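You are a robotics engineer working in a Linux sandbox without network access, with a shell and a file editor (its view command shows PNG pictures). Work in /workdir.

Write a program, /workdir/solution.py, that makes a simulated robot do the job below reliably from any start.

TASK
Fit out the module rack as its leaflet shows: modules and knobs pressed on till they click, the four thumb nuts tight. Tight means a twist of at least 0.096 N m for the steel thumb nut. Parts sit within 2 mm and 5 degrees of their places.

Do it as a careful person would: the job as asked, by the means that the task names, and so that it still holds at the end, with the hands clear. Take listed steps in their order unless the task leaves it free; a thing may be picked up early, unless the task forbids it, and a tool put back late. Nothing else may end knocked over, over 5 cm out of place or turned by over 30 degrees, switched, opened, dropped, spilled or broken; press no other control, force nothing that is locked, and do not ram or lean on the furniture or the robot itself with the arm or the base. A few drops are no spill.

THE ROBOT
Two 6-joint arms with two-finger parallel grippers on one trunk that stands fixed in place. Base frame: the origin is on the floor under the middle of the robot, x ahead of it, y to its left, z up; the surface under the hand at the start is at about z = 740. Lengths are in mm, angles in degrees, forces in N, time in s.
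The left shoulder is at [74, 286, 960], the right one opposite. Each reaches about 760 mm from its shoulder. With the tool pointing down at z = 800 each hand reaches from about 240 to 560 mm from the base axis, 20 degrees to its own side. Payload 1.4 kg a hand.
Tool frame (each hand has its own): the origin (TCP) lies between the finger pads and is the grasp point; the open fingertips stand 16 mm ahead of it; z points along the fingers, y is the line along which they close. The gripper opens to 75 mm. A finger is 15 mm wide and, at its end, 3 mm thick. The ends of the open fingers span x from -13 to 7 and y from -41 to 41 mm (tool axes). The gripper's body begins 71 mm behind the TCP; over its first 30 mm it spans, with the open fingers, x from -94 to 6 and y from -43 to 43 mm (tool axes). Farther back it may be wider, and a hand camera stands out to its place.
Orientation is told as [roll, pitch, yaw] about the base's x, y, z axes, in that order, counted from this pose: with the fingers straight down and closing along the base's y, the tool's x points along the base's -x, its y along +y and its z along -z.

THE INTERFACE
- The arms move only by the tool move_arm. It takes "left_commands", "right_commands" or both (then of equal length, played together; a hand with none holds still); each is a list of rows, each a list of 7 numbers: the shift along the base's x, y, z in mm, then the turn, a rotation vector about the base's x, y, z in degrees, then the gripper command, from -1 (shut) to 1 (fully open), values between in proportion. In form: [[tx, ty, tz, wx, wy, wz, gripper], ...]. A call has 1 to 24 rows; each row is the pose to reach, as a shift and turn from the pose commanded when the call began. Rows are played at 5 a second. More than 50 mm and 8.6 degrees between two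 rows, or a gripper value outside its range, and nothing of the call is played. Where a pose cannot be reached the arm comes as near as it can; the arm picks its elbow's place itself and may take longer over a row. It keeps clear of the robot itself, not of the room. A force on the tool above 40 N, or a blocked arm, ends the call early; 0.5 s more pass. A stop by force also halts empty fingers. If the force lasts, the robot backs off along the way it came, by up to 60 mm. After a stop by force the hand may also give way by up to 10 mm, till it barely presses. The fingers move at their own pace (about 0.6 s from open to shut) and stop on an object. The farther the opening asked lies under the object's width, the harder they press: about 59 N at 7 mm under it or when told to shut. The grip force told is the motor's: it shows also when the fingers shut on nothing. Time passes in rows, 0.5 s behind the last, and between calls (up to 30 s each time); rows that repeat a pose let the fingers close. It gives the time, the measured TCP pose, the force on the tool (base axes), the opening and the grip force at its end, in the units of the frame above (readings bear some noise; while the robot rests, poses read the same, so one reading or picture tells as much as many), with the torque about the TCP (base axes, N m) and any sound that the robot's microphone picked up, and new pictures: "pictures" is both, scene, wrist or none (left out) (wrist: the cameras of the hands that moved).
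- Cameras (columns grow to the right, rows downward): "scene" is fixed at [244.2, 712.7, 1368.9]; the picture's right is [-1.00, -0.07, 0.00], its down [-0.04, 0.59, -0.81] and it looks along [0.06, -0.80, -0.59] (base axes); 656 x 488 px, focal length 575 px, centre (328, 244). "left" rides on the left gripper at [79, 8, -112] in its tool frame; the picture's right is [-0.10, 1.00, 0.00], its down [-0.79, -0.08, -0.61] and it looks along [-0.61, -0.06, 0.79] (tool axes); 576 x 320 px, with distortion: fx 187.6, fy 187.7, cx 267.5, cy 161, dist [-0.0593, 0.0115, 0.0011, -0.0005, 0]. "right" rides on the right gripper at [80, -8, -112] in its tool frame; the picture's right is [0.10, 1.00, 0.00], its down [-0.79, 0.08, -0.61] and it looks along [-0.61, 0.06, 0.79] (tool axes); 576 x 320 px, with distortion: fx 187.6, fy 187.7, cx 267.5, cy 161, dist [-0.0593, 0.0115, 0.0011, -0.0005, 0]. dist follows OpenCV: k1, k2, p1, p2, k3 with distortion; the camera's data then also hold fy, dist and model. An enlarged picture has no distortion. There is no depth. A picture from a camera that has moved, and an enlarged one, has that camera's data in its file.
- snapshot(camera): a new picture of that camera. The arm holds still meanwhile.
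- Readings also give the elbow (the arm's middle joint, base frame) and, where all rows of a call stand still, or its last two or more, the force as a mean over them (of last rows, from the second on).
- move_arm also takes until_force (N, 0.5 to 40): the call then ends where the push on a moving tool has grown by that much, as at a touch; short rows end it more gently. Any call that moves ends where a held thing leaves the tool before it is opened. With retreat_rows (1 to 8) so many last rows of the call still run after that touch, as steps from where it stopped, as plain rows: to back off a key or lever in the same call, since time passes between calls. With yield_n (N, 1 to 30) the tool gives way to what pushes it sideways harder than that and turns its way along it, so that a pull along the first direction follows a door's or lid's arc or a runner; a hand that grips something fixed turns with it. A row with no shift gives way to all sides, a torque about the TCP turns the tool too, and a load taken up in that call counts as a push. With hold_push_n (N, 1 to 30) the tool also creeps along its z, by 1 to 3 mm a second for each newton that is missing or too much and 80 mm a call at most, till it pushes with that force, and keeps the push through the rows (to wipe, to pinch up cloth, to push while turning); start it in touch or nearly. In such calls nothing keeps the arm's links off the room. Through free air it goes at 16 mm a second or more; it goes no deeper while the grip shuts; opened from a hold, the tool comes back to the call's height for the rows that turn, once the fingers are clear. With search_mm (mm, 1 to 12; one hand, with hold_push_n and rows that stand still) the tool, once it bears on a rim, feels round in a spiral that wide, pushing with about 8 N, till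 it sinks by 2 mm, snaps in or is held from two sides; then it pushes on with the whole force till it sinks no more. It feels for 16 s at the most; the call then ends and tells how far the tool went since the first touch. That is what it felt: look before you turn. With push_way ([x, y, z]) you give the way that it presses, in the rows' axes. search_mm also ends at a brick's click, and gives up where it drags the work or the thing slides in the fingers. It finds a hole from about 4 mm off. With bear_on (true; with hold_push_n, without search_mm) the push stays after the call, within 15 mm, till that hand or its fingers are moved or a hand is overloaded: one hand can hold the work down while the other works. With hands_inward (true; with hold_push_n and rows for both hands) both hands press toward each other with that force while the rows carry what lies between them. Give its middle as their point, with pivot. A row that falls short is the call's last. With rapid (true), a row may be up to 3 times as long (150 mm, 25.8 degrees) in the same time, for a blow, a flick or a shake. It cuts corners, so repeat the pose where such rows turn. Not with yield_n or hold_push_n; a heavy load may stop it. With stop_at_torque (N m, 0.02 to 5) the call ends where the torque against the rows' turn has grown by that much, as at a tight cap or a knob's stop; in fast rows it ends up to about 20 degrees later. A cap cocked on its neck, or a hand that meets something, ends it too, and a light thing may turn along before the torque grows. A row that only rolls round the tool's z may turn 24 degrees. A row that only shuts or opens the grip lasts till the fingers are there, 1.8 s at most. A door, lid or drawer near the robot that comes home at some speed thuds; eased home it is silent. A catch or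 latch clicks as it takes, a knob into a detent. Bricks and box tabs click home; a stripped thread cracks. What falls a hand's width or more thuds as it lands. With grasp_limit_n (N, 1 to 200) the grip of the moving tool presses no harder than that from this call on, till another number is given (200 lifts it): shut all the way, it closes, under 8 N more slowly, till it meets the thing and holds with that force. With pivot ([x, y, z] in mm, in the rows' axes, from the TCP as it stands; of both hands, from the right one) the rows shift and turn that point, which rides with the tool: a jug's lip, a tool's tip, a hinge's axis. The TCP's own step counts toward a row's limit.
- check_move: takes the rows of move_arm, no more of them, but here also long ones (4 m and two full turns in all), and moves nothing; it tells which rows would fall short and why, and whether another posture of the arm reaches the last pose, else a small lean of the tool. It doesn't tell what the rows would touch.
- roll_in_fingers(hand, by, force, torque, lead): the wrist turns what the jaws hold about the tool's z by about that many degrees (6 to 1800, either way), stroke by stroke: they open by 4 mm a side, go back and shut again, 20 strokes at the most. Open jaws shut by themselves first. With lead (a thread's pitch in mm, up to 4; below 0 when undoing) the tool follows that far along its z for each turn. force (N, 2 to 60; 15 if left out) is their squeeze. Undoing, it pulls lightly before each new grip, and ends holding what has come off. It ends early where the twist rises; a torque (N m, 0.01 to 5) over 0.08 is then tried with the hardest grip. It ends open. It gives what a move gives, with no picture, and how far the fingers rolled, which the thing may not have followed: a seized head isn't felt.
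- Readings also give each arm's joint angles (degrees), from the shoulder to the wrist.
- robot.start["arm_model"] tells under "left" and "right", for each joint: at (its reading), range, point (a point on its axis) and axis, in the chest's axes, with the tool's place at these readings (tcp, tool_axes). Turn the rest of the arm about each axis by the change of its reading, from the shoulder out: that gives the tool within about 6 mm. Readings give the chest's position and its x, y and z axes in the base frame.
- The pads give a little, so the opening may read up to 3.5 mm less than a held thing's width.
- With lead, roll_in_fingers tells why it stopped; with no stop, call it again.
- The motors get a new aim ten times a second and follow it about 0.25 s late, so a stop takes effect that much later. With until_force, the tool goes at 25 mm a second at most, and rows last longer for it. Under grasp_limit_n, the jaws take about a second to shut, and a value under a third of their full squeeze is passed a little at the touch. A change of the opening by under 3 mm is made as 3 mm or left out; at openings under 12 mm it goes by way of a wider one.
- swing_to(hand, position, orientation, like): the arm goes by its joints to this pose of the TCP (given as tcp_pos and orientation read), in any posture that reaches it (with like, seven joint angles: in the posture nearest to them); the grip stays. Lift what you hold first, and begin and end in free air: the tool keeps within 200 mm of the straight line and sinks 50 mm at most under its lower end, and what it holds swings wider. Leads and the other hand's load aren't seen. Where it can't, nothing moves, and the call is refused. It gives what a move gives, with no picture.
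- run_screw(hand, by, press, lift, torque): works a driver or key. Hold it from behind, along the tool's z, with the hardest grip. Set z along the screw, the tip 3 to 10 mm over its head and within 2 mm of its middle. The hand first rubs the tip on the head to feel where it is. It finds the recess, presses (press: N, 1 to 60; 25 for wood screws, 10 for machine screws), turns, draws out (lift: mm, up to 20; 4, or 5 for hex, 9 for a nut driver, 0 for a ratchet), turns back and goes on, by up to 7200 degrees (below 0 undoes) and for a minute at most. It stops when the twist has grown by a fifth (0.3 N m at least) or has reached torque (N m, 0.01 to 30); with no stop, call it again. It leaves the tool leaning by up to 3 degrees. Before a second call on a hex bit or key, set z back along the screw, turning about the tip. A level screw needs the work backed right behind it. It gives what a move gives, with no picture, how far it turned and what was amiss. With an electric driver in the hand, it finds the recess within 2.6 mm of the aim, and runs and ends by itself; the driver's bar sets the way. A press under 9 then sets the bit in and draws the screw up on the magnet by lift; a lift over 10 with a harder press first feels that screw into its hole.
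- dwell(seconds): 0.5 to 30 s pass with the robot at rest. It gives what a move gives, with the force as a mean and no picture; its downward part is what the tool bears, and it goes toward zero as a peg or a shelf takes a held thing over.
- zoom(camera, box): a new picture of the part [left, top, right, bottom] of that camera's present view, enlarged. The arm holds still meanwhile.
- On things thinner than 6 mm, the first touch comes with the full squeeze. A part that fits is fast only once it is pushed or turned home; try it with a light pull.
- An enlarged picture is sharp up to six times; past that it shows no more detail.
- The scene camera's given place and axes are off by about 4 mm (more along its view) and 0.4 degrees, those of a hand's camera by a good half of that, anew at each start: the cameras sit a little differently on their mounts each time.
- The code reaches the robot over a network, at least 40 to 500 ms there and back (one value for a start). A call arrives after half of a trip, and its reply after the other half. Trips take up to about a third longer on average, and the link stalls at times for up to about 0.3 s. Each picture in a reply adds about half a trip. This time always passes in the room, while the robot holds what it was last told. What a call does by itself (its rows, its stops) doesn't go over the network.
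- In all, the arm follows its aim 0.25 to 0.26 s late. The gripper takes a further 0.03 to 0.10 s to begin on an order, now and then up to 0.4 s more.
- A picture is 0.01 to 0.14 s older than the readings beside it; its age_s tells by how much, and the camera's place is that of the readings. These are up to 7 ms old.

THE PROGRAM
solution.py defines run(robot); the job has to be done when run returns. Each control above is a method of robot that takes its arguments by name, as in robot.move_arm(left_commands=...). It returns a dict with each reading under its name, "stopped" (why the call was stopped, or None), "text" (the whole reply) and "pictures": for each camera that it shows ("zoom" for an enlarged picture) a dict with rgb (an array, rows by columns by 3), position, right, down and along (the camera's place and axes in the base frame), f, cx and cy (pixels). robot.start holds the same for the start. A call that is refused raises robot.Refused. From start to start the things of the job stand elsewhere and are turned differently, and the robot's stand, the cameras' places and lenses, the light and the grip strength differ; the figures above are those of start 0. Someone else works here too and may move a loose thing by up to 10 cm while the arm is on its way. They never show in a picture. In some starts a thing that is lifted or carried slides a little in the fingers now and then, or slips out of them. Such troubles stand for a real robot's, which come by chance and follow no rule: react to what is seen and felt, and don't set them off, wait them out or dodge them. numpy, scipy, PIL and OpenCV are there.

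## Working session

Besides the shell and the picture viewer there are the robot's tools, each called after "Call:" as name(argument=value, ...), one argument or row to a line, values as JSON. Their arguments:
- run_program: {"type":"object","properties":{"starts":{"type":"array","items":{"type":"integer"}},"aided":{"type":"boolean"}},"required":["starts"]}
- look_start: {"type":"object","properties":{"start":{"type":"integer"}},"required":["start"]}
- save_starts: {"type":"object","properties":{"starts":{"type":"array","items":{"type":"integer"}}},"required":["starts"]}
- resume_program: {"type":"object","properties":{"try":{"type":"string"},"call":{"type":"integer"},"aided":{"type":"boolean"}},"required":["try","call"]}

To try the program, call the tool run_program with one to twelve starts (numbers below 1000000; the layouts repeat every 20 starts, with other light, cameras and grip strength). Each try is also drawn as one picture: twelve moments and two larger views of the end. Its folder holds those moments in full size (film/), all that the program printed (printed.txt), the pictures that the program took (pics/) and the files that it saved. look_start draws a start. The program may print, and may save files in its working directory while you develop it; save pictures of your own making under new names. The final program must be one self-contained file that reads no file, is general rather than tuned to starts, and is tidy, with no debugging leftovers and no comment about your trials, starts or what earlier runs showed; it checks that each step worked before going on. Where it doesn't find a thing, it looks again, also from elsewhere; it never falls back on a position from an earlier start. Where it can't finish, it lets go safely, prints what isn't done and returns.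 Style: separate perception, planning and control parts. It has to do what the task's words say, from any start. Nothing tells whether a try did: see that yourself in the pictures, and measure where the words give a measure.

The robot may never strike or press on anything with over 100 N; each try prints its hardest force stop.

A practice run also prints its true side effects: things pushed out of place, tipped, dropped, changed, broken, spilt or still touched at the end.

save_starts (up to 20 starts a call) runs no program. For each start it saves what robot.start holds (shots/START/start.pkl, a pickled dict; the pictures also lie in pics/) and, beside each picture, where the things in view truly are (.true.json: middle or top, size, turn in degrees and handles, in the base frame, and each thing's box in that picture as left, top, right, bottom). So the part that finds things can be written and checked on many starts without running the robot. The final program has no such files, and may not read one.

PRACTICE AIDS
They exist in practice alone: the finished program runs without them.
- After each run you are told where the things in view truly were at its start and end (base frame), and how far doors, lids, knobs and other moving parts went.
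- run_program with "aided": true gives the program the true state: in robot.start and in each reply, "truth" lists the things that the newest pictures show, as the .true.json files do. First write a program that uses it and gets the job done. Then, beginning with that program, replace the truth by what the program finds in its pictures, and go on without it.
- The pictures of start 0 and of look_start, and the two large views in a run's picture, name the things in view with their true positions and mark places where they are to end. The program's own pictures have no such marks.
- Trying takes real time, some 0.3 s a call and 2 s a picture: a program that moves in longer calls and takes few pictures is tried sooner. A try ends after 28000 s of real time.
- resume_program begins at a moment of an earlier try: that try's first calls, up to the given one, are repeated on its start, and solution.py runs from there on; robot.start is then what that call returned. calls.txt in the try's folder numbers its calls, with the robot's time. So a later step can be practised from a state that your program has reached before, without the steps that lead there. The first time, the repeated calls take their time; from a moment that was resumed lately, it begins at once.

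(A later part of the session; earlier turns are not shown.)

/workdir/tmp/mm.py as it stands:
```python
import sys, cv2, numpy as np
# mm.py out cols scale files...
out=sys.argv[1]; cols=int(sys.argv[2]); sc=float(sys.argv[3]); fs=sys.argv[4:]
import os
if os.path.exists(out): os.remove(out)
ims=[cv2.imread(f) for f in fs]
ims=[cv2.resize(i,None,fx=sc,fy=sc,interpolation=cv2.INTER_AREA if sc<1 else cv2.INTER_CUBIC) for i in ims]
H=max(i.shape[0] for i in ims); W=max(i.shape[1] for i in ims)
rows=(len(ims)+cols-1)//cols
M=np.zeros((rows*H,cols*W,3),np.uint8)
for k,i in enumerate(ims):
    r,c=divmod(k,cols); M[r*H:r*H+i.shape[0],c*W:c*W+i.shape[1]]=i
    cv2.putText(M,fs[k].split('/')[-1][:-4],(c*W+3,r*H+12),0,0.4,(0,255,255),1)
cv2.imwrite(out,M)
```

```bash
cd /workdir; grep -v verdict runs/022_start61/trace.txt | cut -c1-190 | head -190
```

```text
[0]   find_rack False 0.69 [460.8  30.7 754. ] cpu 1.40
[3]   find_rack True 0.68 [448.7  15.7 745.4] cpu 0.26
[3]     see l f188 cam [ 1.6 -0.3 -0.   0.2 -0.1 -0.1] R0.70
[4]     see l f349 cam [-11.9  -1.1  -1.6   0.1  -0.9   0.2] R0.72 B0.44
[6]   find_rack True 0.64 [445.3  29.5 750.2] cpu 0.28
[6]     see l f188 cam [ 1.1  1.7 -1.5 -0.3 -0.3 -0.2] R0.66 B0.69
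[7]     see l f347 cam [ 0.5 -0.3  0.9  0.1 -0.1 -0.1] R0.70 B0.56
[9]   find_rack True 0.66 [449.5  24.  750.6] cpu 0.24
[9]     see l f188 cam [-0.1  0.4 -0.5  0.1 -0.1  0.1] R0.65 B0.29
[10]     see l f345 cam [-0.5 -0.1 -0.5  0.1 -0.  -0.1] R0.71 B0.49
[12]   find_rack True 0.68 [450.6  27.3 750.8] cpu 0.27
[12]     see l f188 cam [-0.3 -0.9 -0.6  0.1 -0.  -0. ] R0.71 B0.60
[13]     see l f346 cam [-0.4 -0.5 -0.4  0.1 -0.   0. ] R0.76 B0.51
[16]   find_rack True 0.68 [447.1  52.3 757.1] cpu 0.26
[16]     see r f188 cam [ 1.3  4.4  2.7 -0.7  0.3 -0.3] R0.69 B0.50
[17]     see r f349 cam [ 0.9 -0.2 -0.   0.   0.1  0.1] R0.68 B0.37
[19]   find_rack True 0.59 [449.5  19.2 748.5] cpu 0.25
[19]     see r f188 cam [-0.3  1.5  0.8  0.   0.2 -0.3] R0.61 B0.62
[20]     see r f346 cam [ 0.2 -1.3 -0.4  0.1 -0.  -0.1] R0.64 B0.53
[22]   find_rack True 0.69 [447.5  25.9 751.1] cpu 0.25
[22]     see r f188 cam [-1.2 -1.9  0.2 -0.  -0.   0.2] R0.73 B0.65
[23]     see r f347 cam [ 0.4 -0.7 -0.   0.1 -0.   0.1] R0.79 B0.49
[25]   find_rack True 0.64 [447.3  22.6 750.4] cpu 0.23
[25]     see r f188 cam [-0.5 -0.8 -0.1  0.  -0.  -0. ] R0.65 B0.43
[26]     see r f344 cam [ 0.4 -0.2  0.2  0.   0.1 -0. ] R0.72 B0.41
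[26] PREPARED 47.70 cpu 6.48 [447.5  22.3 750. ]
[28]     see r f350 cam [-2.3 -0.6  0.7  0.2 -0.  -0.1] R0.67 B0.76
[30]     see r f350 cam [ 0.3 -0.7  0.6  0.1 -1.  -0.4] R0.50 B0.56
[32]     see r f350 cam [ 1.6 -1.1  1.1  0.2  0.2  0.1] R0.75 B0.84 tn0.76 ylk0.75
[34]     see r f350 cam [-2.7 -2.  -4.4 -0.1  0.3 -0.1] R0.82 B0.84 rm0.77 ym0.60 ysk0.78
[36]     see r f350 cam [-0.7 -0.  -0.7 -0.2  0.1  0.2] R0.84 B0.74 bm0.70 tn0.52 tn0.79 blk0.75 ylk0.73
[38]     see r f350 cam [-0.4  0.9 -0.2 -0.1  0.1 -0.1] B0.81 rm0.64 tn0.82 tn0.84 ylk0.81 rsk0.83 bsk0.78
[41]     see l f350 cam [-1.8 -2.2  2.5  0.6 -0.5 -0.1] B0.79 bm0.71 gm0.78 tn0.49
[44]     see l f350 cam [-0.6  0.5 -0.3  0.3 -0.   0.1] R0.79 B0.81 bm0.80 tn0.80 ylk0.70
[44] SEARCHED 16 106.20 cpu 20.82
[44] PART red_module [  10.3 -244.7   36.2] a0 0.75  
[44] PART blue_module [  9.8 169.9  36.8] a0 0.75  
[44] PART yellow_module [  10.3 -169.8   36.4] a0 0.52  
[44] PART green_module [ 10.3 244.3  36.1] a1 0.75  
[44] PART thumb_nut [-137.2 -187.8    6.4] a0 0.68  
[44] PART thumb_nut [-24.3 380.7  -1.5] a90 0.66  
[44] PART thumb_nut [-41.2 123.5   6.2] a0 0.74  
[44] PART thumb_nut [-103.6  -44.5    6.9] a1 0.71  
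[44] PART red_large_knob [-105.  -151.2    8.7] a0 0.77  
[44] PART blue_large_knob [-177.8  182.1    8.5] a0 0.78  
[44] PART yellow_large_knob [-153.2  -36.6    8.6] a1 0.70  
[44] PART green_large_knob [-236.7 -159.9    3. ] a31 0.70  
[44] PART red_small_knob [-150.3 -129.     8.7] a0 0.74  
[44] PART blue_small_knob [-119.9 -225.4    8.7] a0 0.66  
[44] PART yellow_small_knob [ -41.9 -121.9    8.6] a0 0.70  
[44] PART green_small_knob [-73.  315.1   8.4] a0 0.64  
[47]     see r f348 cam [ 1.2 -0.4  1.1 -0.1 -0.1 -0.2] B0.86 ym0.62 tn0.83 rlk0.79 glk0.81 rsk0.84 bsk0.78
[47]  examined red module [   9.9 -245.2   36.4] a0 0.72
[47]  PLAN red module final cost 4.5 right w26/42 yaw0 tilt30 roll-0 -> [-0. 63. 13.] a0 yaw0 tilt30 roll0 cpu 0
[49]     see r f350 cam [-1.7  0.2 -0.1 -0.  -0.2  0. ] R0.70 B0.86 rm0.78 ym0.62
[50]    go [ 0.9 -0.   1.6 -0.1 -0.6 -0. ]
[51]     see r f349 cam [-0.2  0.   0.7  0.  -0.1 -0. ] R0.70 B0.86 rm0.79 ym0.61
[52]    go [-1.7  0.7 -1.9  0.1  0.3  0.2]
[53]    dip [-0.6 -0.2 -2.2 -0.1  0.1 -0. ] F[1.7 0.1 2.4] Mz 0.05 op 42.2
[54]    fingers F[-2.2  0.6  2.6] Mz 0.0 op 25.7 moved [ 0.3 -0.1 -0.4]
[55]     see r f354 cam [-0.4  0.2  0.5  0.1 -0.1  0. ] R0.84 B0.86 rm0.80 ym0.67 held [-0.2  0.1  0.7 -0.1  0.1 -0.1]
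[57]     see r f354 cam [ 0.4  0.2 -1.1  0.  -0.  -0. ] R0.83 B0.86 rm0.77 ym0.73 held [-0.2 -0.1  0.2  0.1 -0.1  0. ]
[57]  PICKED red module [-2.   0.  -1.2  0.  -0.  -0.1] 136.30
[60]     see r f350 cam [-0.5  0.6 -0.1 -0.1  0.1 -0. ] R0.80 rm0.79 bm0.77 gm0.80 held [-0.2  0.2 -0.1 -0.3 -0.2  0.1]
[61]    go [ 0.5  1.1  0.8  0.4 -0.1  0.2]
[62]     see r f351 cam [ 0.2 -0.3 -0.2  0.   0.  -0.1] R0.80 rm0.79 bm0.79 gm0.80 held [ 0.  0. -0. -0.  0. -0.]
[63]    go [-1.7 -1.6 -4.3 -0.7  0.3 -0. ]
[64]     see r f352 cam [-0.2 -0.1 -0.6 -0.   0.1  0. ] R0.80 rm0.78 bm0.77 gm0.76 tn0.87 held [ 0. -0.  0.  0.  0. -0.]
[65]    dip [  0.2   1.6 -20.7  -0.2   0.2   0.1] gap [-0.   1.4 31.3] F[ 0.2  1.2 -0.9] Mz 0.02 op 25.7
[66]    go [ 0.4  0.2  3.5 -0.2  0.1  0.1]
[67]    press 4.00 [-0.7 -1.1 -4.2 -0.6  0.5  0.1] gap [-1.1 -1.1 -0.2] F[-3.7 -5.1  0. ] Mz 0.01 op 25.7
[68]    press 9 [ 0.5  0.4 -3.3 -0.4  0.3  0.1] gap [-1.1 -1.2 -3.2] F[4.9 7.  8.7] Mz 0.02 op 25.7
[69]    press 15 [-1.3 -0.2 -4.8 -0.6  0.9  0.3] gap [-3.5 -2.2 -4.8] F[ 0.8  3.  12. ] Mz -0.1 op 25.7
[70]     ! {'heard': 'snap'}
[70]    press 20 [-0.   0.8 -8.2 -0.6  0.9  0.4] gap [-4.7 -2.1 -8.2] F[ 3.   4.3 17.9] Mz 0.02 op 25.7
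[71]    press 0 [ 4.5  1.9 -0.7  0.1 -0.5  0.2] gap [ 0.4 -0.1 -0.6] F[ 0.3  0.9 -3.5] Mz -0.07 op 25.7
[72]    fingers F[-0.4 -0.9 -1.2] Mz 0.0 op 34.6 moved [-0.3 -0.3  0.1]
[72]  MOUNTED red module True 162.40
[73]    go [ 2.7  4.   7.7  0.7 -0.7  0. ]
[74]     see r f350 cam [ 0.2  0.1  0.3  0.1 -0.  -0.1] R0.78 rm0.78 bm0.76 gm0.78 tn0.83
[74]    height 0.29
[74] FIT module red True 164.30 cpu 2.77
[76]     see r f350 cam [ 1.  -0.4 -0.3  0.  -0.1 -0.1] R0.83 B0.66 rm0.80 gm0.69 tn0.64 tn0.71 gsk0.84
[76]  examined blue module [ 10.6 170.   36.2] a0 0.76
[76]  PLAN blue module final cost 2.9 left w26/42 yaw-0 tilt15 roll0 -> [-0. 21. 13.] a0 yaw0 tilt15 roll0 cpu 0
[80]     see l f352 cam [-0.8 -0.6 -0.2  0.  -0.2 -0.1] R0.84 B0.85 rm0.80 bm0.75 gm0.76 tn0.80
[81]    go [ 0.3 -1.2  1.  -0.  -0.   0.3]
[82]     see l f353 cam [ 0.2 -0.2  0.2 -0.1 -0.  -0. ] R0.84 B0.85 rm0.80 bm0.74 gm0.77 tn0.81
[83]    go [ 0.5 -1.9  0.2 -0.1 -0.1 -0.3]
[84]    dip [ 0.2  0.6 -2.1  0.1  0.1  0. ] F[-1.2  1.   3.6] Mz 0.03 op 42.0
[85]    fingers F[ 1.4 -0.7  3.4] Mz 0.03 op 25.7 moved [ 0.2 -0.3 -0.2]
[86]     see l f355 cam [-0.  -0.3 -0.2 -0.1  0.   0.1] R0.84 B0.81 rm0.76 bm0.76 gm0.74 tn0.83 held [-0.1  0.2 -0.1 -0.1  0.   0.2]
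[88]     see l f355 cam [-0.4 -0.3 -0.3  0.1  0.1 -0. ] R0.76 B0.85 rm0.77 bm0.75 gm0.81 held [-0.1  0.   0.  -0.1 -0.1  0.1]
[88]  PICKED blue module [-0.4  0.2 -2.5 -0.2 -0.1  0.2] 193.40
[91]     see l f352 cam [-0.8 -0.4  0.1 -0.1 -0.  -0.3] R0.80 B0.75 rm0.80 bm0.80 ym0.47 held [ 0.  -0.1 -0.2  0.1 -0.1 -0. ]
[92]    go [ 0.2  0.4  0.2  0.1 -0.1 -0.1]
[93]     see l f353 cam [-0.1 -0.1 -0.   0.   0.   0. ] R0.76 B0.77 rm0.80 bm0.78 ym0.48 held [ 0.1 -0.  -0.   0.   0.  -0. ]
[94]    go [-0.  -0.   2.2  0.1 -0.  -0. ]
[95]     see l f353 cam [0.4 0.  0.2 0.  0.  0.1] R0.72 B0.83 rm0.79 bm0.75 ym0.59 held [ 0.1 -0.1 -0.   0.1  0.  -0. ]
[96]    dip [  0.4  -0.5 -17.7  -0.   -0.    0.1] gap [ 0.5 -0.5 34.3] F[0.9 0.7 0.5] Mz 0.0 op 25.7
[97]    go [-0.9  0.2 -1.2  0.2  0.3 -0.2]
[98]    press 4.00 [ 0.5 -0.4 -2.6  0.2  0.2 -0.2] gap [-0.8  0.2  1.4] F[ 3.2 -2.1  2.3] Mz 0.0 op 25.7
[99]    press 9 [-0.2  0.1 -0.2  0.2  0.3 -0.2] gap [-1.4  0.5 -0.2] F[ 0.3 -0.2  8.9] Mz -0.03 op 25.7
[100]    press 15 [ 0.   0.3 -1.3  0.3  0.1 -0.1] gap [-1.4  1.1 -1.2] F[ 0.1 -0.5 13.2] Mz 0.01 op 25.7
[101]     ! {'heard': 'snap'}
[101]    press 20 [-0.1  0.2 -3.2  0.3 -0.  -0.1] gap [-1.5  1.8 -3.2] F[-2.3  2.5 16. ] Mz -0.04 op 25.7
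[102]    press 0 [ 1.  -1.1  0.2  0.1 -0.3 -0.1] gap [-0.1  0.9  0.1] F[-6.7  4.4 -1.8] Mz -0.03 op 25.7
[103]    fingers F[-2.4  1.3 -0.6] Mz -0.02 op 34.6 moved [ 1.5 -1.4  1.5]
[103]  MOUNTED blue module True 218.20
[104]    go [ 3.1 -2.4  2.1 -0.5 -0.6 -0. ]
[105]     see l f352 cam [ 0.4 -0.4 -0.3  0.  -0.   0.1] R0.74 B0.81 rm0.82 bm0.74 ym0.52
[105]    height 0.37
[105] FIT module blue True 220.00 cpu 3.07
[107]     see l f347 cam [ 0.   0.4  0.3 -0.  -0.1 -0.1] R0.70 B0.73 bsk0.87
[107]  examined yellow module [   9.6 -170.2   36.3] a0 0.65
[107]  PLAN yellow module final cost 3.2 right w26/42 yaw0 tilt15 roll-0 -> [  0. -21.  13.] a0 yaw0 tilt15 roll-0 cpu 0
[110]     see r f351 cam [-0.8 -0.   0.9 -0.1 -0.   0. ] R0.77 B0.84 ym0.74 ysk0.62
[111]    go [-0.3  0.5 -2.3 -0.   0.4 -0.1]
[112]     see r f352 cam [-0.   0.1  0.1  0.1 -0.   0. ] R0.86 B0.84 ym0.75 ysk0.65
[113]    go [ 0.1  0.5 -2.  -0.   0.2  0. ]
[114]    dip [-0.4 -0.8 -0.1 -0.2 -0.  -0. ] F[0.1 0.4 2.3] Mz 0.02 op 41.5
[115]    fingers F[-2.1 -1.5  1.9] Mz -0.02 op 25.7 moved [-0.2  0.2 -1. ]
[116]     see r f355 cam [-0.5  0.3  0.2 -0.  -0.   0. ] R0.85 B0.84 ym0.78 ysk0.73 held [-0.3  0.4 -0.  -0.3  0.1  0. ]
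[118]     see r f355 cam [ 0.4 -0.1 -0.9 -0.   0.1 -0.1] R0.81 B0.84 bm0.72 ym0.79 held [-0.   0.   0.  -0.   0.  -0.1]
[118]  PICKED yellow module [-1.   0.5 -1.  -0.4  0.2 -0.1] 246.40
[121]     see r f351 cam [-0.4 -0.2  0.  -0.   0.2  0.1] R0.78 B0.84 rm0.80 bm0.86 ym0.77 held [ 0.   0.1 -0.2 -0.1 -0.   0.1]
[122]    go [-2.2 -1.8 -2.6 -0.5  0.5 -0.1]
[123]     see r f353 cam [ 0.1  0.6 -0.1  0.   0.1  0.1] R0.74 B0.83 rm0.79 bm0.76 ym0.77 held [ 0.1  0.1 -0.1 -0.1  0.  -0. ]
[124]    go [-0.9 -0.3 -0.7  0.1 -0.1  0. ]
[125]     see r f353 cam [-0.1 -0.   0.  -0.   0.   0. ] R0.72 B0.83 rm0.78 bm0.77 ym0.76 held [ 0.1  0.  -0.1 -0.   0.1 -0. ]
[126]    dip [  0.2  -0.2 -18.3   0.    0.   -0. ] gap [ 0.2 -0.2 33.7] F[ 2.6  1.  -1. ] Mz 0.06 op 25.7
[127]    go [ 0.4  0.2  3.5  0.   0.  -0.1]
[128]    press 4.00 [-0.6 -0.4 -3.2 -0.1  0.3 -0.1] gap [-0.5 -0.4  0.8] F[-0.6 -0.5  0.3] Mz 0.05 op 25.7
[129]    press 9 [-0.2  0.2 -1.2 -0.2  0.4 -0.1] gap [-1.1 -0.3 -1.2] F[4.5 2.5 7.2] Mz 0.03 op 25.7
[130]    press 15 [-0.3 -0.5 -3.8 -0.2  0.4 -0.1] gap [-1.9 -1.1 -3.7] F[ 4.2  2.7 12.5] Mz 0.09 op 25.7
[131]     ! {'heard': 'snap'}
[131]    press 20 [-0.6  0.3 -5.8 -0.2  0.4  0. ] gap [-3.  -1.  -5.8] F[ 3.8  3.3 16. ] Mz 0.03 op 25.7
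[132]    press 0 [ 2.7  1.8  0.1  0.3 -0.4 -0.1] gap [0.2 1.2 0.1] F[10.1  8.2 -0.3] Mz 0.0 op 25.7
[133]    fingers F[ 5.2  4.3 -0.5] Mz 0.0 op 34.6 moved [ 0.2 -0.3 -0.1]
[133]  MOUNTED yellow module True 271.60
[134]    go [ 1.1  1.5  8.4  0.3 -0.5  0. ]
[135]     see r f352 cam [ 0.1 -0.8  0.3 -0.  -0.  -0. ] R0.66 B0.83 rm0.80 bm0.68 ym0.78 ysk0.87
[135]    height 0.36
[135] FIT module yellow True 273.60 cpu 2.88
[138]     see l f347 cam [-0.3  0.9 -0.5 -0.  -0.2 -0. ] R0.78 B0.72 tn0.78 tn0.77 ylk0.81
[138]  examined green module [ 10.7 245.3  36.3] a0 0.72
[138]  PLAN green module final cost 4.5 left w26/42 yaw0 tilt23 roll0 -> [ -0. -63.  13.] a0 yaw0 tilt23 roll0 cpu 0
[140]     see l f352 cam [-0.3 -0.2  0.3  0.1 -0.   0. ] R0.84 B0.84 gm0.77
[141]    go [-0.7 -0.8  1.2  0.1  0.1 -0.3]
[142]     see l f352 cam [-0.1 -0.3 -0.2 -0.  -0.   0.1] R0.83 B0.82 gm0.77
[143]    dip [-0.2  0.3 -2.1 -0.   0.   0. ] F[-0.8 -0.5  1. ] Mz 0.05 op 41.5
[144]    fingers F[ 0.6 -0.2  3.5] Mz 0.06 op 25.7 moved [ 0.3 -0.  -0. ]
[145]     see l f355 cam [ 0.   0.  -0.1  0.   0.  -0. ] R0.83 B0.81 gm0.75 held [ 0.4 -0.1 -0.4  0.1  0.2  0.3]
[147]     see l f355 cam [ 0.1 -0.1 -0.2  0.1  0.   0.1] R0.79 B0.84 rm0.76 gm0.74 held [-0.  -0.   0.1  0.   0.  -0.1]
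[147]  PICKED green module [-0.3 -0.1 -2.2  0.1  0.3  0.2] 300.00
[149]     see l f352 cam [-1.3 -0.9 -0.1  0.1  0.  -0.2] R0.80 B0.81 rm0.75 bm0.76 ym0.70 gm0.77 ysk0.73 held [-0.1 -0.1 -0.1  0.1 -0.1 -0. ]
[150]    go [-2.3  1.5 -7.5  0.9  0.8 -0.2]
[151]     see l f353 cam [ 0.8  0.5 -0.6  0.   0.1  0.1] R0.77 B0.77 rm0.76 bm0.77 ym0.72 gm0.76 ysk0.71 held [ 0.1 -0.2 -0.   0.1  0.1  0. ]
[152]    go [ 1.3  0.3 -2.   0.1  0.1  0.4]
[153]     see l f353 cam [0.1 0.2 0.1 0.  0.  0. ] R0.78 B0.61 rm0.72 bm0.77 ym0.69 gm0.75 ysk0.76 held [ 0.   0.1 -0.  -0.1  0.   0. ]
[154]    dip [ -1.3  -1.  -17.8  -0.   -0.1  -0.2] gap [-1.3 -1.  34.2] F[ 5.4 -4.7 -1.4] Mz 0.0 op 25.7
[155]    go [-1.   0.   5.2 -0.1 -0.1 -0.1]
[156]    press 4.00 [-0.6  0.8 -3.4  0.1  0.1  0. ] gap [-2.2  0.3  0.6] F[-4.2  3.6 -1.3] Mz -0.01 op 25.7
[157]    press 9 [-0.1  0.1 -0.7  0.1  0.1  0. ] gap [-2.4  0.5 -0.7] F[ 5.9 -5.5  7.6] Mz 0.03 op 25.7
[158]    press 15 [-0.4  0.4 -2.3  0.1  0.1  0. ] gap [-3.   1.  -2.3] F[ 3.3 -3.2 12. ] Mz 0.04 op 25.7
[159]     ! {'heard': 'snap'}
[159]    press 20 [-0.6  0.6 -4.2  0.1  0.  -0.1] gap [-3.6  1.7 -4.2] F[ 4.5 -4.4 15.3] Mz 0.05 op 25.7
[160]    press 0 [ 2.1 -1.3  0.2 -0.3 -0.7  0. ] gap [-0.7  0.1  0.2] F[-1.4  0.8 -3.4] Mz -0.01 op 25.7
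[161]    fingers F[-2.3  1.1 -2. ] Mz -0.03 op 34.6 moved [-1.1  1.   0.1]
[161]  MOUNTED green module True 324.60
[162]    go [ 1.1 -1.3  7.8 -0.8 -0.9 -0. ]
[163]     see l f352 cam [ 0.6  0.1  0.2 -0.1  0.   0. ] R0.73 B0.76 rm0.74 bm0.78 ym0.71 gm0.74 ysk0.81
[163]    height 0.48
[163] FIT module green True 326.40 cpu 2.99
[165]     see l f714 cam [-0.1 -0.3 -0.1 -0.1  0.1 -0.1] B0.72 gsk0.83
[167]     see l f657 cam [-0.  0.  0.  0. -0.  0.] 
[169]     see l f661 cam [0. 0. 0. 0. 0. 0.] 
[171]     see l f716 cam [-0.   0.1  0.   0.   0.  -0. ] 
[171]  examined thumb nut [-25.3 384.9  -3.8] a1 0.45
[171]  PLAN none thumb nut cpu 0.53
[171]  PLAN none thumb nut cpu 0.54
[171] PRINT Setback: no hand can bring the thumb nut to its place.
[173]     see l f657 cam [ 0.   0.3  0.2  0.1 -0.   0. ] 
[175]     see l f721 cam [-0.1 -0.4 -0.2 -0.1  0.1 -0.1] 
[177]     see l f706 cam [ 0.1 -0.1  0.  -0.   0.   0. ] B0.86 gsk0.79
[179]     see l f707 cam [0. 0. 0. 0. 0. 0.] 
[179]  examined thumb nut [-23.7 380.8  -0.9] a90 0.44
[179]  PLAN none thumb nut cpu 0.31
[179]  PLAN none thumb nut cpu 0.28
[179] PRINT Setback: no hand can bring the thumb nut to its place.
```

```bash
cd /workdir && grep -v "verdict\|  see " runs/022_start62/trace.txt | cut -c1-170 | awk '/FIT module green/{p=1} p' | head -130; grep -c . runs/022_start62/trace.txt; grep "FIT\|PLAN\|STROKES\|MOUNTED" runs/022_start62/trace.txt
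```

```text
[217] FIT module green True 361.90 cpu 7.39
[219]  examined thumb nut [-115.5  168.3    6.2] a0 0.67
[219]  PLAN thumb nut final cost 0.5 left w18/34 yaw54 tilt8 roll-0 -> [-60.  63.  66.] a0 yaw47 tilt8 roll-0 cpu 0
[222]    go [ 1.3  0.5  1.1  0.3 -0.4  0.1]
[224]    dip [-1.2 -0.5 -0.6 -0.3 -0.  -0.5] F[-0.5 -1.4  3.4] Mz 0.03 op 34.6
[225]    fingers F[-0.8 -1.   5.2] Mz 0.03 op 17.6 moved [-0.4  0.1 -0.2]
[228]  PICKED thumb nut [-1.5 -0.1 -0.6  0.2 -1.1 -0. ] 379.00
[231]    go [-0.3  0.7 -0.2  0.1  0.3 -0.2]
[233]    go [ 0.6  0.1 -0.4  0.2 -0.1  0.2]
[235]    dip [-1.5 -1.4  0.6 -0.5  0.2 -0.4] gap [-4.1  0.8  8.9] F[ 4.1 -2.   7.3] Mz 0.07 op 17.6
[235]    felt 1.15
[236]    go [-0.   0.9  0.9  0.2  0.1  0.2]
[238]    dip [-0.1 -1.   0.4 -0.3 -0.3 -0.5] gap [ 0.  -1.2  8.1] F[1.2 0.9 7.4] Mz 0.01 op 17.6
[239]    dip [ 1.6 -2.1  0.1 -0.4 -0.6 -0.2] gap [ 1.8 -1.6  7.8] F[ 1.5 -1.8  6.9] Mz 0.01 op 17.6
[240]    dip [ 0.9 -0.5 -3.6 -0.3 -0.2  0. ] gap [0.4 0.5 4.1] F[-0.1 -1.2  5.7] Mz 0.06 op 17.6
[241]    press 3.00 [-0.6  0.2 -0.1 -0.3 -0.   0.1] gap [-0.2  0.7  4.1] F[-3.4  0.4  1.5] Mz 0.04 op 17.6
[244]    press 0.00 [ 0.1 -0.  -0.  -0.  -0.  -0.1] gap [ 0.1 -0.3  3.8] F[ 0.4 -1.1 -0.5] Mz 0.03 op 17.6
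[245]    fingers F[ 1.8 -0.9 -0.4] Mz 0.06 op 26.5 moved [0.  0.  0.1]
[245]  MOUNTED thumb nut False 404.00
[246]    go [ 0.3 -0.5  0.2 -0.1 -0.1 -0.1]
[247]    height 3.93
[247]  STROKES left 15 yaw86 tilt8 roll0 yaw-124 tilt8 roll0
[250]    go [-0.6  1.7 -1.7 -0.2  0.3  0.2]
[251]    height 4.21
[252]    go [-1.2 -0.1 -1.7  0.2  0.2  0. ]
[253]    go [ 0.9 -0.8  0.8  0.1 -0.1 -0.1]
[254]    height 4.11
[255]    stroke F[ 1.7 -1.2  2.3] Mz 0.07 op 17.8 lag [-0.2  0.9  3.4 -0.3  0.1  0.2]
[257]    go [ 0.8 -0.4  0.  -0.  -0.3 -0. ]
[258]    height 3.64
[259]    stroke F[ 6.2 -2.8 -1. ] Mz 0.03 op 17.8 lag [-1.4 -0.2  0.3 -0.1  0.4  0.3]
[261]    go [-2.  -0.6  0.5 -0.   0.3 -0. ]
[262]    height 3.20
[263]    stroke F[ 6.3 -1.9  0.8] Mz 0.06 op 17.8 lag [-0.8 -0.5  0.5 -0.7  0.4  0.1]
[265]    go [-1.2 -0.2  0.3 -0.   0.2  0.1]
[266]    height 2.73
[267]    stroke F[ 3.8 -2.5 -0.3] Mz 0.08 op 17.6 lag [-0.7 -0.1  0.4 -0.6  0.1  0.2]
[269]    go [-1.6 -0.2 -0.4 -0.   0.4  0. ]
[270]    height 2.29
[271]    stroke F[ 3.4 -2.7  0.7] Mz 0.04 op 17.6 lag [-0.8 -0.   0.  -0.5  0.   0.2]
[273]    go [-0.4 -0.5 -0.9 -0.   0.1 -0.1]
[274]    height 1.84
[275]    stroke F[ 2.9 -1.2 -2.7] Mz 0.1 op 17.8 lag [-1.6 -0.4 -0.8 -0.4  0.6  0. ]
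[277]    height 1.41
[278]    stroke F[ 2.9 -0.7 -1.5] Mz 0.02 op 17.8 lag [-0.9  0.6  0.4 -0.2  0.4  0.6]
[280]    height 0.95
[281]    stroke F[ 4.  -1.8 -0.1] Mz 0.07 op 17.6 lag [-1.1 -0.8  0.5 -0.5  0.4  0.8]
[283]    height 0.49
[284]    stroke F[ 2.1 -1.1  0.1] Mz 0.05 op 17.6 lag [-0.9  0.1  1.  -0.3  0.3  0.5]
[286]    height 0.06
[287]    stroke F[ 3.5 -2.4 -0.3] Mz 0.08 op 17.8 lag [-0.6  0.3  0.5 -0.3  0.2  1.3]
[289]    height -0.22
[290]    stroke F[ 2.5 -1.8 -0.4] Mz 0.12 op 17.8 lag [-1.5 -0.2  0.3 -0.4  0.5  0.8]
[292]    height -0.21
[293]    stroke F[ 3.1 -3.7  0.5] Mz 0.16 op 17.8 lag [-1.4  0.5  0.2 -0.6  0.3  0.7]
[295]    height -0.20
[296]    stroke F[ 5.2 -2.4  0.6] Mz 0.12 op 17.8 lag [-1.  -0.   0.2 -0.4  0.3  0.7]
[298]    height -0.26
[299]    stroke F[ 0.5 -0.9 -0.7] Mz 0.16 op 17.8 lag [-0.6  1.2  1.6 -0.2  0.3  0.5]
[301]    go [ 1.1  1.4  0.3  0.1 -0.3  0.1]
[302]    height -0.31
[303]    stroke F[ 3.8 -1.7 -1.1] Mz 0.14 op 17.8 lag [-0.3  1.4  0.3 -0.   0.3  0.8]
[305]    height -0.22
[306]    stroke F[ 3.8 -2.5 -0.8] Mz 0.13 op 17.8 lag [-1.8 -0.6 -0.6 -0.6  0.7  0.4]
[308]    height -0.24
[309]    stroke F[ 4.6 -2.   0.2] Mz 0.13 op 17.8 lag [-1.  -0.3  0.7 -0.8  0.4  0.8]
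[311]    height -0.19
[312]    stroke F[ 4.4 -2.2 -0.3] Mz 0.16 op 17.8 lag [-1.4 -1.2 -0.3 -0.8  0.6  1. ]
[314]    height -0.22
[315]    stroke F[ 3.9 -1.9  0. ] Mz 0.14 op 17.8 lag [-0.9 -0.4  0.5 -0.6  0.4  0.9]
[317]    height -0.20
[318]    stroke F[ 3.1 -2.3 -0.7] Mz 0.13 op 17.8 lag [-0.8  0.   0.7 -0.6  0.3  1. ]
[320]    height -0.21
[321]    stroke F[ 4.6 -2.3  0.1] Mz 0.12 op 17.8 lag [-1.9 -0.7 -0.6 -0.7  0.5  0.6]
[323]    go [ 0.7 -1.9  0.2 -0.1 -0.3  0. ]
[324]    height -0.20
[325]    stroke F[ 3.7 -2.9 -0.6] Mz 0.17 op 17.8 lag [-1.1  0.6  0.2 -0.6  0.4  0.7]
[326] PRINT Setback: the thumb nut does not get tight.
[327]  STROKES left 15 yaw86 tilt8 roll0 yaw-124 tilt8 roll0
[329]    go [ 2.7  0.1  2.6 -0.1 -0.6  0.2]
[330]    height -0.22
[331]    go [ 0.9  0.  -0.8  0.1  0.1  0. ]
[332]    go [ 0.4  0.1  0.4  0.  -0.1 -0.1]
[333]    height -0.28
[334]    stroke F[ 2.8 -1.1 -0.2] Mz 0.16 op 17.8 lag [-0.7  1.8 -0.3 -0.2  0.3  0.9]
[336]    height -0.27
[337]    stroke F[ 4.1 -2.6  0.6] Mz 0.17 op 17.8 lag [-0.5  1.4 -0.1 -0.5  0.5  1.4]
[339]    height -0.28
[340]    stroke F[ 4.4 -2.4 -0.3] Mz 0.15 op 17.8 lag [-0.3  1.7  0.4 -0.4  0.3  1.3]
[342]    height -0.27
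[343]    stroke F[ 0.7 -0.5  0.2] Mz 0.2 op 17.8 lag [ 0.2  2.1  0.5 -0.6  0.3  1.4]
[345]    height -0.28
[346]    stroke F[ 2.9 -2.4 -0.7] Mz 0.14 op 17.8 lag [ 0.3  1.5  0.6 -0.6  0.2  1.5]
[348]    height -0.24
[349]    stroke F[ 4.7 -1.8  0.1] Mz 0.13 op 17.8 lag [-0.1  1.7  1.  -0.3  0.2  1.2]
[351]    height -0.29
[352]    stroke F[-0.3 -0.6 -0.9] Mz 0.15 op 17.8 lag [ 0.   2.5  0.6 -0.5  0.3  0.9]
[354]    height -0.28
[355]    stroke F[ 6.1 -2.3 -0.7] Mz 0.09 op 17.8 lag [ 0.2  1.3  1.1 -0.3  0.4  1.1]
[357]    height -0.29
[358]    stroke F[ 2.4 -1.5 -0.4] Mz 0.13 op 17.8 lag [-0.2  1.9  0.4 -0.2  0.5  1. ]
[360]    height -0.30
[361]    stroke F[ 4.7 -4.   0.4] Mz 0.14 op 17.8 lag [-0.3  1.2  0.3 -0.4  0.1  0.9]
[363]    height -0.26
[364]    stroke F[ 4.5 -2.1  0.1] Mz 0.16 op 17.8 lag [-1.1  0.8 -0.6 -0.7  0.5  1.4]
[366]    height -0.24
[367]    stroke F[ 2.1 -1.9 -0.4] Mz 0.14 op 17.8 lag [-0.4  0.8 -0.3 -0.6  0.1  1.1]
[369]    height -0.27
[370]    stroke F[ 4.2 -1.5 -0.6] Mz 0.17 op 17.8 lag [-0.5  0.7 -0.6 -0.7  0.3  1.4]
[372]    height -0.29
[373]    stroke F[ 3.6 -2.  -0.1] Mz 0.14 op 17.8 lag [ 0.5  1.7  0.8 -0.4  0.5  1.6]
[375]    height -0.22
[376]    stroke F[ 3.4 -2.3 -0.2] Mz 0.16 op 17.8 lag [-1.   0.3  0.1 -0.6  0.4  1.2]
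[378]    height -0.27
[379]    stroke F[ 3.8 -2.5 -0.1] Mz 0.19 op 17.8 lag [ 0.3  2.5  0.8 -0.3  0.4  1.1]
[381]    height -0.24
[382]    stroke F[ 4.1 -2.4 -0.5] Mz 0.18 op 17.8 lag [-0.7  0.8  1.2 -0.6  0.5  1.2]
[383]    fingers F[ 2.8 -1.6 -0.9] Mz 0.06 op 30.0 moved [0.6 0.9 0. ]
[383] FIT nut red True 818.50 cpu 13.15
[389]  examined thumb nut [-145.6    2.4    6.5] a0 0.68
[389]  PLAN thumb nut final cost 0.4 left w18/34 yaw57 tilt8 roll0 -> [-60.  21.  66.] a0 yaw2 tilt8 roll0 cpu 0
[392]    go [-1.9  0.9 -0.7 -0.   0.  -0. ]
[394]    go [ 0.2 -0.2 -1.5 -0.1  0.  -0.1]
[395]    dip [ 1.3 -0.6 -0.1  0.1  0.  -0.1] F[ 0.5 -0.4  1. ] Mz 0.03 op 34.0
[396]    fingers F[-0.1 -0.2  1.7] Mz 0.01 op 17.6 moved [-1.3  0.7 -0.8]
[399]  PICKED thumb nut [ 0.4  0.  -0.5  0.2 -0.5 -0. ] 842.00
[402]    go [ 2.1  0.9  0.3 -0.  -0.2  0.3]
[404]    go [-0.6 -0.7 -1.3 -0.   0.1  0. ]
[406]    dip [-1.6 -0.9  0.1 -0.2  0.2 -0.3] gap [-1.8  2.5  8.4] F[ 0.7 -2.6  7.1] Mz 0.06 op 17.3
[406]    felt 0.69
1260
[53]  PLAN red module final cost 9.0 left w26/42 yaw2 tilt37 roll-0 -> [ 0. 63. 13.] a0 yaw2 tilt37 roll0 cpu 0
[80]  MOUNTED red module True 147.10
[82] FIT module red True 148.60 cpu 2.69
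[84]  PLAN blue module final cost 1.8 left w26/42 yaw2 tilt8 roll-0 -> [ 0. 21. 13.] a0 yaw2 tilt8 roll0 cpu 0
[109]  MOUNTED blue module True 184.10
[111] FIT module blue True 185.70 cpu 2.97
[116]  PLAN yellow module via cost 13.7 right w8/24 yaw89 tilt43 roll-0 -> [ -86. -165.    0.] a0 yaw-67 tilt-45 roll0 cpu 0
[139]  PLAN yellow module final cost 2.9 left w26/42 yaw23 tilt15 roll-0 -> [ -0. -21.  13.] a0 yaw2 tilt15 roll-0 cpu 0
[164]  MOUNTED yellow module True 280.20
[166] FIT module yellow True 281.80 cpu 8.17
[171]  PLAN green module via cost 13.1 left w8/24 yaw-63 tilt35 roll0 -> [-29. 256.  -0.] a0 yaw-90 tilt-52 roll0 cpu 0
[191]  PLAN green module final cost 2.9 left w26/42 yaw-0 tilt15 roll0 -> [  0. -63.  13.] a0 yaw2 tilt15 roll0 cpu 0
[215]  MOUNTED green module True 360.30
[217] FIT module green True 361.90 cpu 7.39
[219]  PLAN thumb nut final cost 0.5 left w18/34 yaw54 tilt8 roll-0 -> [-60.  63.  66.] a0 yaw47 tilt8 roll-0 cpu 0
[245]  MOUNTED thumb nut False 404.00
[247]  STROKES left 15 yaw86 tilt8 roll0 yaw-124 tilt8 roll0
[327]  STROKES left 15 yaw86 tilt8 roll0 yaw-124 tilt8 roll0
[383] FIT nut red True 818.50 cpu 13.15
[389]  PLAN thumb nut final cost 0.4 left w18/34 yaw57 tilt8 roll0 -> [-60.  21.  66.] a0 yaw2 tilt8 roll0 cpu 0
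[415]  MOUNTED thumb nut False 866.10
[417]  STROKES left 15 yaw80 tilt8 roll0 yaw-130 tilt8 roll0
[465] FIT nut blue True 998.70 cpu 7.86
[469]  PLAN thumb nut via cost 20.8 right w18/34 yaw1 tilt25 roll15 -> [ -46. -185.    9.] a90 yaw-56 tilt26 roll0 cpu 1
[493]  PLAN thumb nut final cost 1.4 left w18/34 yaw-158 tilt8 roll0 -> [-60. -21.  66.] a0 yaw2 tilt8 roll-0 cpu 0
[539]  MOUNTED thumb nut False 1122.20
[541]  STROKES left 15 yaw75 tilt8 roll0 yaw-135 tilt8 roll0
[621]  STROKES left 15 yaw75 tilt8 roll0 yaw-135 tilt8 roll0
[694]  STROKES left 15 yaw75 tilt8 roll0 yaw-135 tilt8 roll0
[766]  STROKES left 15 yaw75 tilt8 roll0 yaw-135 tilt8 roll0
[844]  STROKES left 15 yaw75 tilt8 roll0 yaw-135 tilt8 roll0
[917]  STROKES left 15 yaw75 tilt8 roll0 yaw-135 tilt8 roll0
[1005]  STROKES left 15 yaw75 tilt8 roll0 yaw-135 tilt8 roll0
[1092] FIT nut yellow False 2775.60 cpu 63.15
[1097]  PLAN thumb nut via cost 9.6 right w18/34 yaw-58 tilt-30 roll0 -> [ -81. -156.    2.] a20 yaw49 tilt40 roll0 cpu 1
[1118]  PLAN thumb nut final cost 1.2 left w18/34 yaw-153 tilt7 roll0 -> [-60. -63.  66.] a0 yaw-14 tilt8 roll0 cpu 0
[1148]  MOUNTED thumb nut False 2876.20
[1150]  STROKES left 15 yaw70 tilt8 roll0 yaw-140 tilt8 roll0
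```

```bash
cd /workdir && python3 tmp/mm.py tmp/a.png 2 1 runs/022_start61/o0165.jpg runs/022_start61/o0167.jpg runs/022_start61/o0169.jpg runs/022_start61/o0171.jpg; grep verdict runs/022_start61/trace.txt | head -70 | cut -c1-100
```

```text
[28]     verdict [  -3. -247.   30.] 35 n1 red module a0 0.75 0.22
[28]     verdict [ -20. -180.   30.] 35 n1 yellow module a0 0.52 0.13
[30]     verdict [ 11. 171.  30.] 35 n1 blue module a0 0.75 0.28
[30]     verdict [ 15. 264.  30.] 35 n1 green module a0 0.75 0.22
[30]     verdict [-177.  177.    7.] 8 n1 blue large knob a0 0.78 0.11
[30]     verdict [ 26. 387.  -3.] 8 n1 yellow large knob a0 0.36 0.07
[30]     verdict [-76. 369.  -3.] 8 n1 thumb nut a90 0.46 0.03
[30]     verdict [-52. 181.   7.] 8 n1 thumb nut a90 0.60 0.07
[30]     verdict [-87. 134.   7.] 8 n2 thumb nut a90 0.24 0.00
[30]     verdict [137. 211.  -3.] 8 n1 thumb nut a90 0.36 0.00
[30]     verdict [-151. -130.    7.] 8 n1 red small knob a0 0.74 0.14
[30]     verdict [-125. -227.    7.] 8 n1 blue small knob a0 0.66 0.12
[30]     verdict [-110. -154.    7.] 8 n1 red large knob a0 0.77 0.13
[30]     verdict [ -42. -121.    7.] 8 n1 yellow small knob a0 0.70 0.08
[30]     verdict [-157.  -42.    7.] 8 n1 yellow large knob a0 0.70 0.13
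[30]     verdict [ -53. -265.    7.] 8 n1 thumb nut a90 0.50 0.02
[30]     verdict [-122. -194.    7.] 8 n1 thumb nut a90 0.44 0.00
[30]     verdict [ -54. -188.    7.] 8 n1 thumb nut a90 0.55 0.04
[30]     verdict [-142. -196.    7.] 8 n1 thumb nut a0 0.68 0.05
[30]     verdict [ -56. -241.    7.] 8 n1 thumb nut a90 0.57 0.02
[30]     verdict [ -55. -168.    7.] 8 n1 thumb nut a90 0.55 0.03
[30]     verdict [-108.  -50.    7.] 8 n1 thumb nut a0 0.71 0.09
[30]     verdict [  63. -206.    7.] 8 n1 thumb nut a90 0.31 0.03
[32]     verdict [-84.  12.   7.] 8 n2 thumb nut a90 0.33 0.05
[32]     verdict [-198.  -49.    7.] 8 n2 thumb nut a0 0.65 0.14
[34]     verdict [ -50. -190.    7.] 8 n2 thumb nut a90 0.48 0.01
[34]     verdict [ 140. -202.   -3.] 8 n1 thumb nut a91 0.55 0.05
[34]     verdict [  71. -189.    7.] 8 n2 thumb nut a90 0.49 0.05
[36]     verdict [-57. 335.  -3.] 8 n1 yellow small knob a90 0.36 0.02
[36]     verdict [-139.  138.    7.] 8 n2 thumb nut a180 0.20 0.01
[36]     verdict [-185.  219.    7.] 8 n2 thumb nut a90 0.19 0.00
[36]     verdict [-56. 253.   7.] 8 n2 thumb nut a90 0.55 0.06
[36]     verdict [-102.  358.   -3.] 8 n1 thumb nut a90 0.56 0.06
[38]     verdict [-240. -161.   -3.] 8 n1 green large knob a31 0.70 0.13
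[38]     verdict [-186. -271.    7.] 8 n1 thumb nut a90 0.41 0.05
[38]     verdict [ -54. -267.    7.] 8 n2 thumb nut a90 0.54 0.00
[38]     verdict [ -50. -162.    7.] 8 n1 thumb nut a90 0.53 0.02
[38]     verdict [-148. -327.   -3.] 8 n1 thumb nut a90 0.50 0.09
[38]     verdict [ -56. -241.    7.] 8 n2 thumb nut a90 0.55 0.01
[38]     verdict [-232. -309.   -3.] 8 n1 thumb nut a47 0.34 0.05
[41]     verdict [-73. 316.   7.] 8 n2 green small knob a0 0.64 0.09
[41]     verdict [146. 215.  -3.] 8 n2 yellow small knob a90 0.20 0.01
[41]     verdict [ 94. 312.   7.] 8 n1 yellow large knob a90 0.13 0.01
[41]     verdict [-95. 359.  -3.] 8 n2 thumb nut a90 0.54 0.00
[41]     verdict [-22. 380.  -3.] 8 n2 thumb nut a90 0.66 0.01
[41]     verdict [ 69. 190.   7.] 8 n1 thumb nut a90 0.50 0.00
[41]     verdict [-14. 329.  -3.] 8 n1 thumb nut a91 0.46 0.06
[41]     verdict [ 42. 378.  -3.] 8 n1 thumb nut a0 0.58 0.03
[41]     verdict [-214.  314.    7.] 8 n2 thumb nut a0 0.27 0.01
[41]     verdict [ 93. 369.  -3.] 8 n1 thumb nut a90 0.35 0.00
[44]     verdict [-43. 122.   7.] 8 n2 thumb nut a0 0.74 0.13
[44]     verdict [  79. -163.    7.] 8 n1 thumb nut a90 0.59 0.02
[47]     verdict [  10. -245.   36.] 25 n1 red module a0 0.72 0.32
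[76]     verdict [ 10. 170.  37.] 25 n1 blue module a0 0.76 0.30
[107]     verdict [  10. -170.   36.] 25 n1 yellow module a0 0.65 0.33
[138]     verdict [ 11. 245.  36.] 25 n1 green module a0 0.72 0.38
[165]     verdict [-25. 379.  -1.] 12 n1 thumb nut a90 0.52 0.01
[167]     verdict [-25. 379.  -1.] 12 n2 thumb nut a180 0.48 0.01
[169]     verdict [-25. 379.  -1.] 12 n3 thumb nut a1 0.45 0.01
[171]     verdict [-25. 379.  -1.] 12 n3 thumb nut a1 0.45 0.01
[173]     verdict [-25. 385.  -4.] 12 n1 thumb nut a90 0.42 0.02
[175]     verdict [-25. 385.  -4.] 12 n2 thumb nut a90 0.48 0.02
[177]     verdict [-25. 385.  -4.] 12 n3 thumb nut a90 0.45 0.02
[179]     verdict [-25. 385.  -4.] 12 n3 thumb nut a90 0.44 0.00
[181]     verdict [-24. 381.  -1.] 12 n1 thumb nut a90 0.49 0.02
[183]     verdict [-24. 381.  -1.] 12 n2 thumb nut a90 0.50 0.01
[185]     verdict [-24. 381.  -1.] 12 n3 thumb nut a90 0.49 0.01
[187]     verdict [-24. 381.  -1.] 12 n3 thumb nut a90 0.49 0.01
[189]     verdict [-21. 388.  -1.] 12 n1 thumb nut a90 0.50 0.01
[191]     verdict [-21. 388.  -1.] 12 n2 thumb nut a0 0.46 0.01
```

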